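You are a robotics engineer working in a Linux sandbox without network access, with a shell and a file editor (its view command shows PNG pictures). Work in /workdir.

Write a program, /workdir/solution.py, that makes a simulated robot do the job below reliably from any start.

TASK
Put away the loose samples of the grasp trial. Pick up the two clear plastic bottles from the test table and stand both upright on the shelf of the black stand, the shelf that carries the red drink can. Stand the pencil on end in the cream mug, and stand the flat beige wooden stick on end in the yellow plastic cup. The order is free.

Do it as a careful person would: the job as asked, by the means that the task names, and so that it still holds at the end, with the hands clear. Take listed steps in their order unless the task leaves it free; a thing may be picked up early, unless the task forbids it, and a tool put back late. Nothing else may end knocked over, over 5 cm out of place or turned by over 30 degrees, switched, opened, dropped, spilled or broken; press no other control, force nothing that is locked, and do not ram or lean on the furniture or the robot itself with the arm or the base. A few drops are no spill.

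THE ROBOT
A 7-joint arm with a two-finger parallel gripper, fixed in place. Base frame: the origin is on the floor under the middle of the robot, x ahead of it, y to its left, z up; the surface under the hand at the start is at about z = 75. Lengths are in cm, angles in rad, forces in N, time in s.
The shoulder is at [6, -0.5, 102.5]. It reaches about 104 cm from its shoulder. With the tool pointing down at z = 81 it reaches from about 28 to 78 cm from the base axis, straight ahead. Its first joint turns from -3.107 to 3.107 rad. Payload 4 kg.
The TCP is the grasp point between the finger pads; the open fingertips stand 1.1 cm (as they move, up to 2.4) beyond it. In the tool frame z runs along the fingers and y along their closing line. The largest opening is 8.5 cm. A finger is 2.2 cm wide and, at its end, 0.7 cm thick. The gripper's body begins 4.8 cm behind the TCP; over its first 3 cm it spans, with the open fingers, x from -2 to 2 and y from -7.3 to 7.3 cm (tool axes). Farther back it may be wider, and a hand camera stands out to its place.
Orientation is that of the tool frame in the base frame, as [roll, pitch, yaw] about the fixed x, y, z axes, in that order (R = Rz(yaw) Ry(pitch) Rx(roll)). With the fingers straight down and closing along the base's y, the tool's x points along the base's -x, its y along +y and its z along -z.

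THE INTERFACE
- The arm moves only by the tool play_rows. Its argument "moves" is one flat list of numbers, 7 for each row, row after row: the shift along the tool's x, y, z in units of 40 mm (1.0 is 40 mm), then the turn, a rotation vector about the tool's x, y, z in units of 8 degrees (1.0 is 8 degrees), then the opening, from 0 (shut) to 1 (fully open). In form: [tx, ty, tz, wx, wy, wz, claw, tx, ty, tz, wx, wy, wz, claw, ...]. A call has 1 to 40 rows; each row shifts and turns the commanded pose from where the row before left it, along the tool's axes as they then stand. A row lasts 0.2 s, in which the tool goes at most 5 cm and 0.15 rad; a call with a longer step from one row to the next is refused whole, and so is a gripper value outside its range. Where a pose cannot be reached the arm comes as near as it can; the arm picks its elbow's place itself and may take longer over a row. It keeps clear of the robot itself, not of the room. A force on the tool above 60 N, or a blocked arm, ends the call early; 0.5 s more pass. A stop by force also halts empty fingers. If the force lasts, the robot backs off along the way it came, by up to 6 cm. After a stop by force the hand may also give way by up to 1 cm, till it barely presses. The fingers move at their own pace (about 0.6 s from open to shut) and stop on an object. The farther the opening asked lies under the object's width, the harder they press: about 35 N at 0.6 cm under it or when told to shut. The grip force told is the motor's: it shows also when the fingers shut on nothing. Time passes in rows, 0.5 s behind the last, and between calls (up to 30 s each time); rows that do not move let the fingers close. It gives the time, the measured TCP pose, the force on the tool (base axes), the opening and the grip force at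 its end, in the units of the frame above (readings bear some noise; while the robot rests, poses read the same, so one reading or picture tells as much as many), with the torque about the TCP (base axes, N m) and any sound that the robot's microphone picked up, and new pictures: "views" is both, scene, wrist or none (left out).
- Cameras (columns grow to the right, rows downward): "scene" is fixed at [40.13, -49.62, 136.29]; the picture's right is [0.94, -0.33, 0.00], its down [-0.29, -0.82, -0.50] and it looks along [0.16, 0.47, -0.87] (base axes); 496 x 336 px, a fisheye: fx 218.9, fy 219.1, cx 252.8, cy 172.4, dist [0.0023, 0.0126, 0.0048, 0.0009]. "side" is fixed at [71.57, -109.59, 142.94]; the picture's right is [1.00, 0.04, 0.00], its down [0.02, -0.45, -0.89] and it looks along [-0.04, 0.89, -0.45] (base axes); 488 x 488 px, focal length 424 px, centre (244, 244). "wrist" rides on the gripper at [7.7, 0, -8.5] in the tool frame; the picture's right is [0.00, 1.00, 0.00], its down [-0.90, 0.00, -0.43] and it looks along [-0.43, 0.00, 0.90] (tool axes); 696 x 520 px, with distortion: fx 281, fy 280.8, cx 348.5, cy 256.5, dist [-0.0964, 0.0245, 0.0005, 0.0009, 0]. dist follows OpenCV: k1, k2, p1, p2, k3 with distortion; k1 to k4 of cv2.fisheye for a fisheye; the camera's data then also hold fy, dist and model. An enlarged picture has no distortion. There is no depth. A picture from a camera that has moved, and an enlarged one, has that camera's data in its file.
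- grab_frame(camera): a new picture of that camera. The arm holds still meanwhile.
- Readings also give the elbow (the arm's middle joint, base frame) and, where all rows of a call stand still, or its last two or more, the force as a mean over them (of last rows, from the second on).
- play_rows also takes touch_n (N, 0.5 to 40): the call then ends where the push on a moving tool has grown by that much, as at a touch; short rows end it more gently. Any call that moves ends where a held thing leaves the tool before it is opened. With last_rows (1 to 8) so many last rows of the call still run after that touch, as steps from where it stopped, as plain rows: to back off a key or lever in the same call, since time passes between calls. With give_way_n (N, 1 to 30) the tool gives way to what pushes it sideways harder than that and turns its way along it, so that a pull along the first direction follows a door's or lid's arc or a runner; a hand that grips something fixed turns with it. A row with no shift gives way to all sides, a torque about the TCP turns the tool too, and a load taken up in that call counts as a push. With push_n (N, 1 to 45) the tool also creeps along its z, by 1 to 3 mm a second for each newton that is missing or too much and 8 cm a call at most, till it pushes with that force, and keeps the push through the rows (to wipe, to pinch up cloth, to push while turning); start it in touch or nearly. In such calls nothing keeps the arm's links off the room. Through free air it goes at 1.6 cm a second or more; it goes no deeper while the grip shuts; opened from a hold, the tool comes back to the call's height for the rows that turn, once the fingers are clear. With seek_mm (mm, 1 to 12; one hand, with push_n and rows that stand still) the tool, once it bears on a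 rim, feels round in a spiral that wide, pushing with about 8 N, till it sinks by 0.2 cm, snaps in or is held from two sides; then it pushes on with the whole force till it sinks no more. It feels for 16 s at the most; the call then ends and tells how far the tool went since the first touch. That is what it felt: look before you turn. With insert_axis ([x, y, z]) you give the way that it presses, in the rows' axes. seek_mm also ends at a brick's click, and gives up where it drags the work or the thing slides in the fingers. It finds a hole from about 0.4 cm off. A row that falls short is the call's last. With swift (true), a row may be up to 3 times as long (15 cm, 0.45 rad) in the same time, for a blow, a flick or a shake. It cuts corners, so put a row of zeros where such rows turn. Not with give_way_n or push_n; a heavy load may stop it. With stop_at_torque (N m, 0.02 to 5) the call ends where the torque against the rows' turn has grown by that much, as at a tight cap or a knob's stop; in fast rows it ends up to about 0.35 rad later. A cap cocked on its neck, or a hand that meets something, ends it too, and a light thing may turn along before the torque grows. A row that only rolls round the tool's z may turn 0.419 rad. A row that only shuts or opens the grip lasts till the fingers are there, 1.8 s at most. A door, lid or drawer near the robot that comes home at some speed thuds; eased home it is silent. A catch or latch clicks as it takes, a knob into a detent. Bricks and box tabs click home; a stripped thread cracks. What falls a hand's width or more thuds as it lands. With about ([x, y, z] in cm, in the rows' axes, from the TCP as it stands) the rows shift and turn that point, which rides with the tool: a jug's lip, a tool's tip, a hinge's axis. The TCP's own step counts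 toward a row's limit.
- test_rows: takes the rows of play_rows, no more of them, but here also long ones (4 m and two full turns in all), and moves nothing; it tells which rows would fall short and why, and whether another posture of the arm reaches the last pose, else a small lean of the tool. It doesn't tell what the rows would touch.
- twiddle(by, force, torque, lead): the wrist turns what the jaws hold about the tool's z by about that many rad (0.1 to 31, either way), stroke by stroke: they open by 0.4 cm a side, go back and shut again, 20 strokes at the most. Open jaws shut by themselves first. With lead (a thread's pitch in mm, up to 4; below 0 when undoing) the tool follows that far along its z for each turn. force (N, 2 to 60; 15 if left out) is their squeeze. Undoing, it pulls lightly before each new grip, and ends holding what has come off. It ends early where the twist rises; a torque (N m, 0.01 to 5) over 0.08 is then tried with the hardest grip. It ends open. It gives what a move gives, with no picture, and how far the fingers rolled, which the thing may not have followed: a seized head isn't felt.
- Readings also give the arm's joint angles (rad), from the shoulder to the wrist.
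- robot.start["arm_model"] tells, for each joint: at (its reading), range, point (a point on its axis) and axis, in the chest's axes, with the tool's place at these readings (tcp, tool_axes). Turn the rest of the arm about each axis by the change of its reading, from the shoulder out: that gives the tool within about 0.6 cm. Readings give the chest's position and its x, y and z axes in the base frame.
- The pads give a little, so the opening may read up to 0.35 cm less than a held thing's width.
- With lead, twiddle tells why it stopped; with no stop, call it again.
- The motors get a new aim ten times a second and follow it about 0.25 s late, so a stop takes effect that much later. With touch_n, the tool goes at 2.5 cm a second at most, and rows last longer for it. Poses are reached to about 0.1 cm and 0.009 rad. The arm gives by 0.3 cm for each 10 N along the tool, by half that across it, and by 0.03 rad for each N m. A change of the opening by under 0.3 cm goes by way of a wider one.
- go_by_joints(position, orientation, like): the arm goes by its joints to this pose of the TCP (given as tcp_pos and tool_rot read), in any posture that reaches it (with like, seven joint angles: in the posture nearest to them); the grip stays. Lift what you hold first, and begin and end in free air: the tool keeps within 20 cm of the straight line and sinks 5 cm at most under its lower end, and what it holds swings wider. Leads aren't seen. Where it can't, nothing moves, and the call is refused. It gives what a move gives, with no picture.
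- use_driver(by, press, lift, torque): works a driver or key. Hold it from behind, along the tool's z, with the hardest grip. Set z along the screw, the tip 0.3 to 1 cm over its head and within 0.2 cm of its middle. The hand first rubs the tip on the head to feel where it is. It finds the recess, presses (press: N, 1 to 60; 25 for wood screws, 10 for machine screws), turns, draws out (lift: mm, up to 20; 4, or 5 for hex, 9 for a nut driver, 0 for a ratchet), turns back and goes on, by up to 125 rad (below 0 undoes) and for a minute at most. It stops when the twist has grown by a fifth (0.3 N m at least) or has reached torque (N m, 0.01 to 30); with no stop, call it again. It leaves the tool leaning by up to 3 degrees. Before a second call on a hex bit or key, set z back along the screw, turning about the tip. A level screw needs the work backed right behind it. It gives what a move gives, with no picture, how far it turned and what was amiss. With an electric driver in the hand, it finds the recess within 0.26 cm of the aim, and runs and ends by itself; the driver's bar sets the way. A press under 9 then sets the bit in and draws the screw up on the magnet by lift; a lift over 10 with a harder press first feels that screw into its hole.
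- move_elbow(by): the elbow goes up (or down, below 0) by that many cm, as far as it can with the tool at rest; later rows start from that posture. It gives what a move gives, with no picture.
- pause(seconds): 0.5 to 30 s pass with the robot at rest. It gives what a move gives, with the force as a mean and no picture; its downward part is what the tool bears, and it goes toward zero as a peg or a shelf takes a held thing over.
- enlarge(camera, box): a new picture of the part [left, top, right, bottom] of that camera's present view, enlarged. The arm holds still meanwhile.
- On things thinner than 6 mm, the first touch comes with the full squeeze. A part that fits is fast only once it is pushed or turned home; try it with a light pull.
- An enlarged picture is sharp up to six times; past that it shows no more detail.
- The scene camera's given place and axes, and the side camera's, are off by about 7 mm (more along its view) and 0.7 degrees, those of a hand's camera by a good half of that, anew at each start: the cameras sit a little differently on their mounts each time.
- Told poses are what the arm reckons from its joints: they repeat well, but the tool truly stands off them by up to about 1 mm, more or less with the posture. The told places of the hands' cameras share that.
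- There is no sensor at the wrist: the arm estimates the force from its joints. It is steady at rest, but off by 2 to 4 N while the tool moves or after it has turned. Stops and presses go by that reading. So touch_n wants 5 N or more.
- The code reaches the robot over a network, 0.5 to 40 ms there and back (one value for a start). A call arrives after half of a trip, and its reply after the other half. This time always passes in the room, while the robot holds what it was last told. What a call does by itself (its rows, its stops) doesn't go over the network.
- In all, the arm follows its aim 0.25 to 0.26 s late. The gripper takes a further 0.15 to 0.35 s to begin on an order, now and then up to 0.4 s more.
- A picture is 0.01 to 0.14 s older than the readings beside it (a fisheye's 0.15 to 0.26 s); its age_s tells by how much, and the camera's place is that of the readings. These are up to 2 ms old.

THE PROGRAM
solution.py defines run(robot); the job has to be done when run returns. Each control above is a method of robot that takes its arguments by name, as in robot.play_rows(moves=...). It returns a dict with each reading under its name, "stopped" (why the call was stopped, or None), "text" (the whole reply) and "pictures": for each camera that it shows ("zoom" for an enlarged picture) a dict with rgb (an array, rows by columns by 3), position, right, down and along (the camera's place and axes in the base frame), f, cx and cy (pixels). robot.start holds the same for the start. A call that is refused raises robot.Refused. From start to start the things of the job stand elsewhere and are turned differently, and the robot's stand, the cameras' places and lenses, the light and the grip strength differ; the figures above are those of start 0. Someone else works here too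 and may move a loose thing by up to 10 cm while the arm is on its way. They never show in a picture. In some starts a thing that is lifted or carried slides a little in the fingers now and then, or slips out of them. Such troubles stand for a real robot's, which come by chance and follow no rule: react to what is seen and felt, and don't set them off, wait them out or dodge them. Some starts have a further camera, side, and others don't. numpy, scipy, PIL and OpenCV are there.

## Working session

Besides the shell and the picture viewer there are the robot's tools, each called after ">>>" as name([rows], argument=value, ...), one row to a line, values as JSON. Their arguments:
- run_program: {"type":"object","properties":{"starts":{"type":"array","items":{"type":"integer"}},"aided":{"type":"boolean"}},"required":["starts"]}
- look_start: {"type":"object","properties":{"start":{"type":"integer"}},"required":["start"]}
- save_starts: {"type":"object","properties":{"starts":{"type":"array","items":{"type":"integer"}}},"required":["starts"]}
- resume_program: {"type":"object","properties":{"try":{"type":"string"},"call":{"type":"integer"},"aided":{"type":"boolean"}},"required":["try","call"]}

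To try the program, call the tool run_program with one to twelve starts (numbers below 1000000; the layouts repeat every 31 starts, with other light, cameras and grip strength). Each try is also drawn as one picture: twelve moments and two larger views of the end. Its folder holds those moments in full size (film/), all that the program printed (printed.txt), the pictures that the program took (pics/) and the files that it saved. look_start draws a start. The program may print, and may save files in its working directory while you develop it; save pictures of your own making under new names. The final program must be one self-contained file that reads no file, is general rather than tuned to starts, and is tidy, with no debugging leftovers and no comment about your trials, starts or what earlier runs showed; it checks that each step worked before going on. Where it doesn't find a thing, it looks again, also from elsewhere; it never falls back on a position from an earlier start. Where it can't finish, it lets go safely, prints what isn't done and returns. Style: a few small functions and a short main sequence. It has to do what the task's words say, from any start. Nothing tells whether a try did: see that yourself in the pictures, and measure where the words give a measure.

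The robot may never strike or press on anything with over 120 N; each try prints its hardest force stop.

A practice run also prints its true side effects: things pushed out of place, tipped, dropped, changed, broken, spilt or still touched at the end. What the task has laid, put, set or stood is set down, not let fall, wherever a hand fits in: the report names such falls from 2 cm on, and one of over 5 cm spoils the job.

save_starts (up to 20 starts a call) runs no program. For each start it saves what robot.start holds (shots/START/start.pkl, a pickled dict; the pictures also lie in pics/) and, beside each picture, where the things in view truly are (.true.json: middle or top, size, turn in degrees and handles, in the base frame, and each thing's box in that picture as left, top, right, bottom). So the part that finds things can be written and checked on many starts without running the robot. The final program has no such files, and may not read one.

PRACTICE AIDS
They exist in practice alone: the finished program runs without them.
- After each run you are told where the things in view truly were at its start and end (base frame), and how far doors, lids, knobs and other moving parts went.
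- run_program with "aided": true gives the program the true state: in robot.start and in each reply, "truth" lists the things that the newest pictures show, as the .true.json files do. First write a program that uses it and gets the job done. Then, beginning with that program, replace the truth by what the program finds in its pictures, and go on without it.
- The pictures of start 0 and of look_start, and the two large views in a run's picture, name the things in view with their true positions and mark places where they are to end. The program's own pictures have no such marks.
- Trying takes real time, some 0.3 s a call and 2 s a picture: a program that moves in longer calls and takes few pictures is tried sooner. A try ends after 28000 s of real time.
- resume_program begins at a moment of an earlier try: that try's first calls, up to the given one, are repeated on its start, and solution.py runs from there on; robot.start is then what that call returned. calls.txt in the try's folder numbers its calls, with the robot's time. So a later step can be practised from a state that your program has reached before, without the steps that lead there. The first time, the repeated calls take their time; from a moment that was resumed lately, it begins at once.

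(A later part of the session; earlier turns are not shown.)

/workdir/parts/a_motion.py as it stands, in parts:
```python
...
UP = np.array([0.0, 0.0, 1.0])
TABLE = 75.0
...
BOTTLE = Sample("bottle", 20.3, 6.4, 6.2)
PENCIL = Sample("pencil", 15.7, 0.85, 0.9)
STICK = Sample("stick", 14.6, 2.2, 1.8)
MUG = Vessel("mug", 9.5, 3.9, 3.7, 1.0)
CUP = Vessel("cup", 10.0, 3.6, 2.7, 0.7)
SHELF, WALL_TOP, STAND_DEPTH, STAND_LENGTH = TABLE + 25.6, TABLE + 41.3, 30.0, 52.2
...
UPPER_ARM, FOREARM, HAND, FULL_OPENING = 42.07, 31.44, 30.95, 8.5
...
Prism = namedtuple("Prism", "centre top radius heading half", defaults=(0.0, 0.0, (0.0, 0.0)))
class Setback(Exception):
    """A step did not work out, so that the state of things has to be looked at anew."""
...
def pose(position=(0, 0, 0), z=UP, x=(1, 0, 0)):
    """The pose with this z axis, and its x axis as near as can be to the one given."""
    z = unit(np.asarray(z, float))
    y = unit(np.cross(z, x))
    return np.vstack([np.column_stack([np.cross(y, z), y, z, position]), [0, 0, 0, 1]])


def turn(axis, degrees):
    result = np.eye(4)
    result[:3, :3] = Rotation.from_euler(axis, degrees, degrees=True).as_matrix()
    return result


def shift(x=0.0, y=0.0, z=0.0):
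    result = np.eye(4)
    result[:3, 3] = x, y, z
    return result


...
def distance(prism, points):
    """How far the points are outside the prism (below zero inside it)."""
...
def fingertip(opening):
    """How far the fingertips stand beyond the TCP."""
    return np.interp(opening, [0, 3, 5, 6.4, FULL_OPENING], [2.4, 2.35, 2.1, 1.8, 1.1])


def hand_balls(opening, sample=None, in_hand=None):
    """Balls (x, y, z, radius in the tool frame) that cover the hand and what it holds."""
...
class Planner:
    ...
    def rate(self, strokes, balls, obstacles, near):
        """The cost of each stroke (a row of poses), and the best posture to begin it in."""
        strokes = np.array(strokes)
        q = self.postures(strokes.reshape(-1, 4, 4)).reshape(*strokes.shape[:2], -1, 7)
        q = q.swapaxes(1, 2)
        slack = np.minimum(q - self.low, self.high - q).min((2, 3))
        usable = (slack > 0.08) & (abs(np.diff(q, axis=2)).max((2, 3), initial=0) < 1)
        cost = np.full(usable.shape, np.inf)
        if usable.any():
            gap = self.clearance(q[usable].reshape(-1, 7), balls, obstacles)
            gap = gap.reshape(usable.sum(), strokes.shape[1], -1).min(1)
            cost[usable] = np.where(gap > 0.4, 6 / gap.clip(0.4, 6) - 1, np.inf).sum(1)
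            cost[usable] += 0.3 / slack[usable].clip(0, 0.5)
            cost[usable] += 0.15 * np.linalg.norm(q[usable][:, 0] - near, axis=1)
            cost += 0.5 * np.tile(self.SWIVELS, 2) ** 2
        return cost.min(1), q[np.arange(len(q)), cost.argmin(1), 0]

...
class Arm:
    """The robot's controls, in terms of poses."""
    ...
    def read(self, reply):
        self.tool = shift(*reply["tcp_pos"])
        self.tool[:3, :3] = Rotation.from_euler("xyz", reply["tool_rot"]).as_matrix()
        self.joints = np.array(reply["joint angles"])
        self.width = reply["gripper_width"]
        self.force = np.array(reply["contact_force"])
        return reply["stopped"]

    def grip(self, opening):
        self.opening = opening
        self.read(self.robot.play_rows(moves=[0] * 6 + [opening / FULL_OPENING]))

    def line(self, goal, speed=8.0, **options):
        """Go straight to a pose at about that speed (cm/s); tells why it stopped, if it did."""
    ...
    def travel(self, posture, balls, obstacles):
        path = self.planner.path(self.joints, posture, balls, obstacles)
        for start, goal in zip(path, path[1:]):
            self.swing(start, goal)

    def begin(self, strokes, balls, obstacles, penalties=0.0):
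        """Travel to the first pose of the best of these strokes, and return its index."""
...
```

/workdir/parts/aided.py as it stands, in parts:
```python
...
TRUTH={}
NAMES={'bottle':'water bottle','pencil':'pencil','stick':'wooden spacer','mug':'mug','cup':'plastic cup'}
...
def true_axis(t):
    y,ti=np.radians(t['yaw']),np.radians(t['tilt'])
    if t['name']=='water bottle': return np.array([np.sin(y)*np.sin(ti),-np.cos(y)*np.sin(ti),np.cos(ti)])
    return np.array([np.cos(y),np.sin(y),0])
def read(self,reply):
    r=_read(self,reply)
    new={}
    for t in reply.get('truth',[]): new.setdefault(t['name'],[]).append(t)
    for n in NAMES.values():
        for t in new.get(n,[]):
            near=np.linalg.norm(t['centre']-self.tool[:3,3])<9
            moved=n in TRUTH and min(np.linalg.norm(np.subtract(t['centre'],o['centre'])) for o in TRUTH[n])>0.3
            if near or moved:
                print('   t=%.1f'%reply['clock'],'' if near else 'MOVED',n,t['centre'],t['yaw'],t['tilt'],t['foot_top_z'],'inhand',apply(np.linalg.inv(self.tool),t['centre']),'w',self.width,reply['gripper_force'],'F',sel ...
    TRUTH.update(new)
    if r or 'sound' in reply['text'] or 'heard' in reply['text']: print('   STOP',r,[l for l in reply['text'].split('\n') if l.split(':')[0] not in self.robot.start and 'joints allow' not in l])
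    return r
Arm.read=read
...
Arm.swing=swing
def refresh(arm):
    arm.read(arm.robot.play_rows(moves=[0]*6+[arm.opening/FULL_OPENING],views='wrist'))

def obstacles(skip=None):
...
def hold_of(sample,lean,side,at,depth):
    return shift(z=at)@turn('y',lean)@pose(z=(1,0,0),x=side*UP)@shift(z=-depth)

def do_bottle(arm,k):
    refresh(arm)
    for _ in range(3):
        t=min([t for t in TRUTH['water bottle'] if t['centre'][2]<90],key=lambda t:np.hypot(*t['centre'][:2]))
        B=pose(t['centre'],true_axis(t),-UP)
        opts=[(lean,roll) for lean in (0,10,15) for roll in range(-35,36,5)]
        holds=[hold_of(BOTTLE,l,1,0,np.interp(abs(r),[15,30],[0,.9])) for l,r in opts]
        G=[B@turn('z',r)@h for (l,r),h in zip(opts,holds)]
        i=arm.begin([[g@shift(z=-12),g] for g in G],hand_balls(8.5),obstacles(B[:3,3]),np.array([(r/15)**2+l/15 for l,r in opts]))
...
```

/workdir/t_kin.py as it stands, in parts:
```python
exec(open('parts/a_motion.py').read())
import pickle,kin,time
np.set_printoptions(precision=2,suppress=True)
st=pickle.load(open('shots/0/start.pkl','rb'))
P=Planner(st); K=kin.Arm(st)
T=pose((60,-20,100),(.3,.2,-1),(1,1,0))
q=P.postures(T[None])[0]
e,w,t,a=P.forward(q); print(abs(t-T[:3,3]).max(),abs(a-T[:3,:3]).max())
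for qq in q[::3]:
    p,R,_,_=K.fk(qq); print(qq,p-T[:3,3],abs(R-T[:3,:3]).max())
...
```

```bash
cd /workdir; python3 - <<'E'
s=open('/workdir/parts/a_motion.py').read()
s=s.replace('''            cost += 0.5 * np.tile(self.SWIVELS, 2) ** 2
''','''            cost[usable] += np.interp(q[usable][..., 5].min(1), [-0.5, 0, 0.5], [2, 4, 0])
            cost += 0.5 * np.tile(self.SWIVELS, 2) ** 2
''')
open('/workdir/parts/a_motion.py','w').write(s)
s=open('/workdir/parts/aided.py').read()
s=s.replace('''def refresh(arm):
    arm.read(arm.robot.play_rows(moves=[0]*6+[arm.opening/FULL_OPENING],views='wrist'))
''','''import pickle
LOG=[]
def refresh(arm,tag=''):
    r=arm.robot.play_rows(moves=[0]*6+[arm.opening/FULL_OPENING],views='wrist'); arm.read(r)
    p=dict(r['pictures']['wrist']); p['png']=cv2.imencode('.png',p.pop('rgb'))[1]
    LOG.append(dict(tag=tag,pic=p,tool=arm.tool,width=arm.width,truth=r['truth'],known=dict(TRUTH),clock=r['clock']))
    pickle.dump(LOG[-1],open('v%03d_%s.pkl'%(len(LOG),tag),'wb'))
''')
s=s.replace("""[l for l in reply['text'].split('\\n') if l.split(':')[0] not in self.robot.start and 'joints allow' not in l])""","reply.get('heard'))").replace(",'F',self.force,r or '')",",'F',self.force)").replace("near=np.linalg.norm(t['centre']-self.tool[:3,3])<9","near=np.linalg.norm(t['centre']-self.tool[:3,3])<9 and n not in ('mug','plastic cup')")
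i=s.index('def do_bottle')
s=s[:i]+'''
def table_view(az):
    return shift(6)@turn('z',az)@pose((40,0,122),(0,0,-1),(1,0,0))
def corner(): return np.array(TRUTH['black stand'][0]['centre'])[:2]-(96.7,12.5)+(70.65,0)
def go_view(arm,T,tag):
    arm.begin([[T]],hand_balls(8.5),obstacles()); refresh(arm,tag)

def do_bottle(arm,k):
    go_view(arm,pose((60,-35,118),(.45,-.15,-1),(1,-.4,0)),'bottles')
    for _ in range(3):
        t=min([t for t in TRUTH['water bottle'] if t['centre'][2]<90],key=lambda t:np.hypot(*t['centre'][:2]))
        B=pose(t['centre'],true_axis(t),-UP)
        opts=[(lean,roll) for lean in (0,10,15) for roll in range(-35,36,5)]
        holds=[hold_of(BOTTLE,l,1,0,np.interp(abs(r),[15,30],[0,.9])) for l,r in opts]
        G=[B@turn('z',r)@h for (l,r),h in zip(opts,holds)]
        i=arm.begin([[g@shift(z=-12),g] for g in G],hand_balls(8.5),obstacles(B[:3,3]),np.array([(r/15)**2+l/15 for l,r in opts]))
        refresh(arm,'hover_bottle')
        if any(np.linalg.norm(u['centre']-B[:3,3])<.5 for u in TRUTH['water bottle']): break
    print('grasp',opts[i],arm.joints)
    arm.grip(7.8 if abs(opts[i][1])>20 else 8.5)
    arm.line(G[i],2.5,touch_n=8); print(arm.tool[:3,3]-G[i][:3,3],arm.joints)
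    arm.grip(5.5); refresh(arm,'shut_bottle')
    if not any(np.linalg.norm(u['centre']-arm.tool[:3,3])<2 for u in TRUTH['water bottle']):
        arm.grip(8); arm.line(G[i]@shift(z=-12)); raise Setback('missed')
    if arm.line(shift(z=4)@G[i]@shift(z=-9)): raise Setback('lost')
    hold=holds[i]
    c=corner()
    obs=obstacles(arm.tool[:3,3]); S=[];pen=[]
    for a in np.arange(8,32,1.5):
        for d in (5,6.5,8,11):
            spot=np.array([*(c+(a,d)),SHELF+10.15]); gap=min(distance(o,spot[None])[0] for o in obs)-3.2
            if gap<1.5: continue
            for h in range(0,100,10):
                F=shift(*spot)@turn('z',h)@hold
                S.append([shift(z=5)@F,F,F@shift(z=-5),F@shift(z=-10)]); pen.append(6/min(gap,6)+abs(a-(24,13)[k])*.3)
    cost,q=arm.planner.rate(S,hand_balls(8.5),obs,arm.joints); j=np.argmin(cost+pen); print('place',cost[j],pen[j],S[j][1][:3,3],S[j][1][:3,2],q[j])
    assert np.isfinite(cost[j])
    arm.travel(q[j],hand_balls(6.4,BOTTLE,np.linalg.inv(hold)),obs); refresh(arm,'held_bottle')
    arm.line(shift(z=1.5)@S[j][1],2.5,touch_n=6) or arm.line(shift(z=-1.5)@S[j][1],1,touch_n=6)
    print('touch',arm.tool[:3,3]-S[j][1][:3,3])
    arm.grip(8.5); arm.line(S[j][3]); refresh(arm,'placed_bottle')

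def do_stick(arm,sample,vessel):
    t=TRUTH[NAMES[sample.name]][0]
    go_view(arm,table_view(np.degrees(np.arctan2(t['centre'][1],t['centre'][0]))*.7),'table')
    for _ in range(3):
        t=TRUTH[NAMES[sample.name]][0]
        opts=[(e,l,s) for e in (1,-1) for l in (15,25,35) for s in (-1,)]
        at=vessel.height+2.2-vessel.floor-sample.length/2
        holds=[hold_of(sample,l,s,at,fingertip(sample.width)-(sample.height/2-.15-1.1*np.sin(np.radians(l)))/np.cos(np.radians(l))) for e,l,s in opts]
        G=[pose((*t['centre'][:2],TABLE+sample.height/2),e*true_axis(t),-UP)@h for (e,l,s),h in zip(opts,holds)]
        i=arm.begin([[shift(z=10)@g,g] for g in G],hand_balls(5),obstacles(),np.array([abs(l-25)/20+(s>0)*2 for e,l,s in opts]))
        refresh(arm,'hover_'+sample.name)
        if np.linalg.norm(np.subtract(TRUTH[NAMES[sample.name]][0]['centre'],t['centre']))<.5: break
    print('grasp',opts[i],arm.joints)
    arm.grip(sample.width+2.5)
    arm.line(shift(z=1.5)@G[i],2.5,touch_n=8) or arm.line(G[i],1,touch_n=6); print(arm.tool[:3,3]-G[i][:3,3],arm.joints)
    arm.grip(0); refresh(arm,'shut_'+sample.name)
    if arm.width<.4 or np.linalg.norm(np.subtract(TRUTH[NAMES[sample.name]][0]['centre'],t['centre']))>1:
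        arm.grip(5); arm.line(shift(z=12)@G[i]); raise Setback('missed')
    if arm.line(shift(z=12)@G[i]): raise Setback('lost')
    def centre():
        t=TRUTH[NAMES[vessel.name]][0]; c=np.array(t['centre'])
        return c-1.9*true_axis(t)*(vessel is MUG),c
    balls=hand_balls(2,sample,np.linalg.inv(holds[i]))
    for _ in range(3):
        c,c0=centre(); obs=obstacles(c0); S=[]
        for h in range(-180,180,15):
            F=shift(*c[:2],TABLE+vessel.floor+sample.length/2)@turn('z',h)
            S.append([F@shift(-7,0,13)@holds[i],shift(z=13)@F@holds[i],F@holds[i],F@holds[i]@shift(z=-7)])
        cost,q=arm.planner.rate(S,hand_balls(5),obs,arm.joints); j=np.argmin(cost); print('place',cost[j],S[j][2][:3,3],S[j][2][:3,2],q[j])
        assert np.isfinite(cost[j])
        arm.travel(q[j],balls,obs+[Prism(c,85,4)]); refresh(arm,'held_'+sample.name)
        if np.linalg.norm(centre()[0]-c)>.5: continue
        arm.line(shift(z=-2)@S[j][1]); refresh(arm,'over_'+sample.name)
        if np.linalg.norm(centre()[0]-c)<.5: break
    arm.line(shift(z=1.5)@S[j][2],2.5,touch_n=6) or arm.line(shift(z=-1)@S[j][2],1,touch_n=5)
    print('touch',arm.tool[:3,3]-S[j][2][:3,3]); refresh(arm,'in_'+sample.name)
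    arm.grip(sample.width+3); arm.line(S[j][3]); arm.grip(8.5); refresh(arm,'placed_'+sample.name)

def run(robot):
    arm=Arm(robot)
    TRUTH.setdefault('mug',[]);TRUTH.setdefault('plastic cup',[]);TRUTH.setdefault('water bottle',[])
    for az in (25,-35): go_view(arm,table_view(az),'table')
    go_view(arm,pose((52,-30,127),(.7,.35,-.6),UP),'stand')
    for job in [lambda:do_bottle(arm,0),lambda:do_bottle(arm,1),lambda:do_stick(arm,PENCIL,MUG),lambda:do_stick(arm,STICK,CUP)]:
        for _ in range(3):
            try: job(); break
            except Exception as e: print('FAIL',repr(e)); refresh(arm,'fail'); arm.grip(8.5)
    go_view(arm,table_view(15),'endtable')
    go_view(arm,pose((*(corner()+(-5,-22)),120),(.7,.6,-.4),UP),'endstand')
'''
open('/workdir/parts/aided.py','w').write(s)
E
cat parts/a_motion.py parts/aided.py > solution.py; df -h . | tail -1
```

```text
/dev/vda        252G  1.6G   80G   2% /
```

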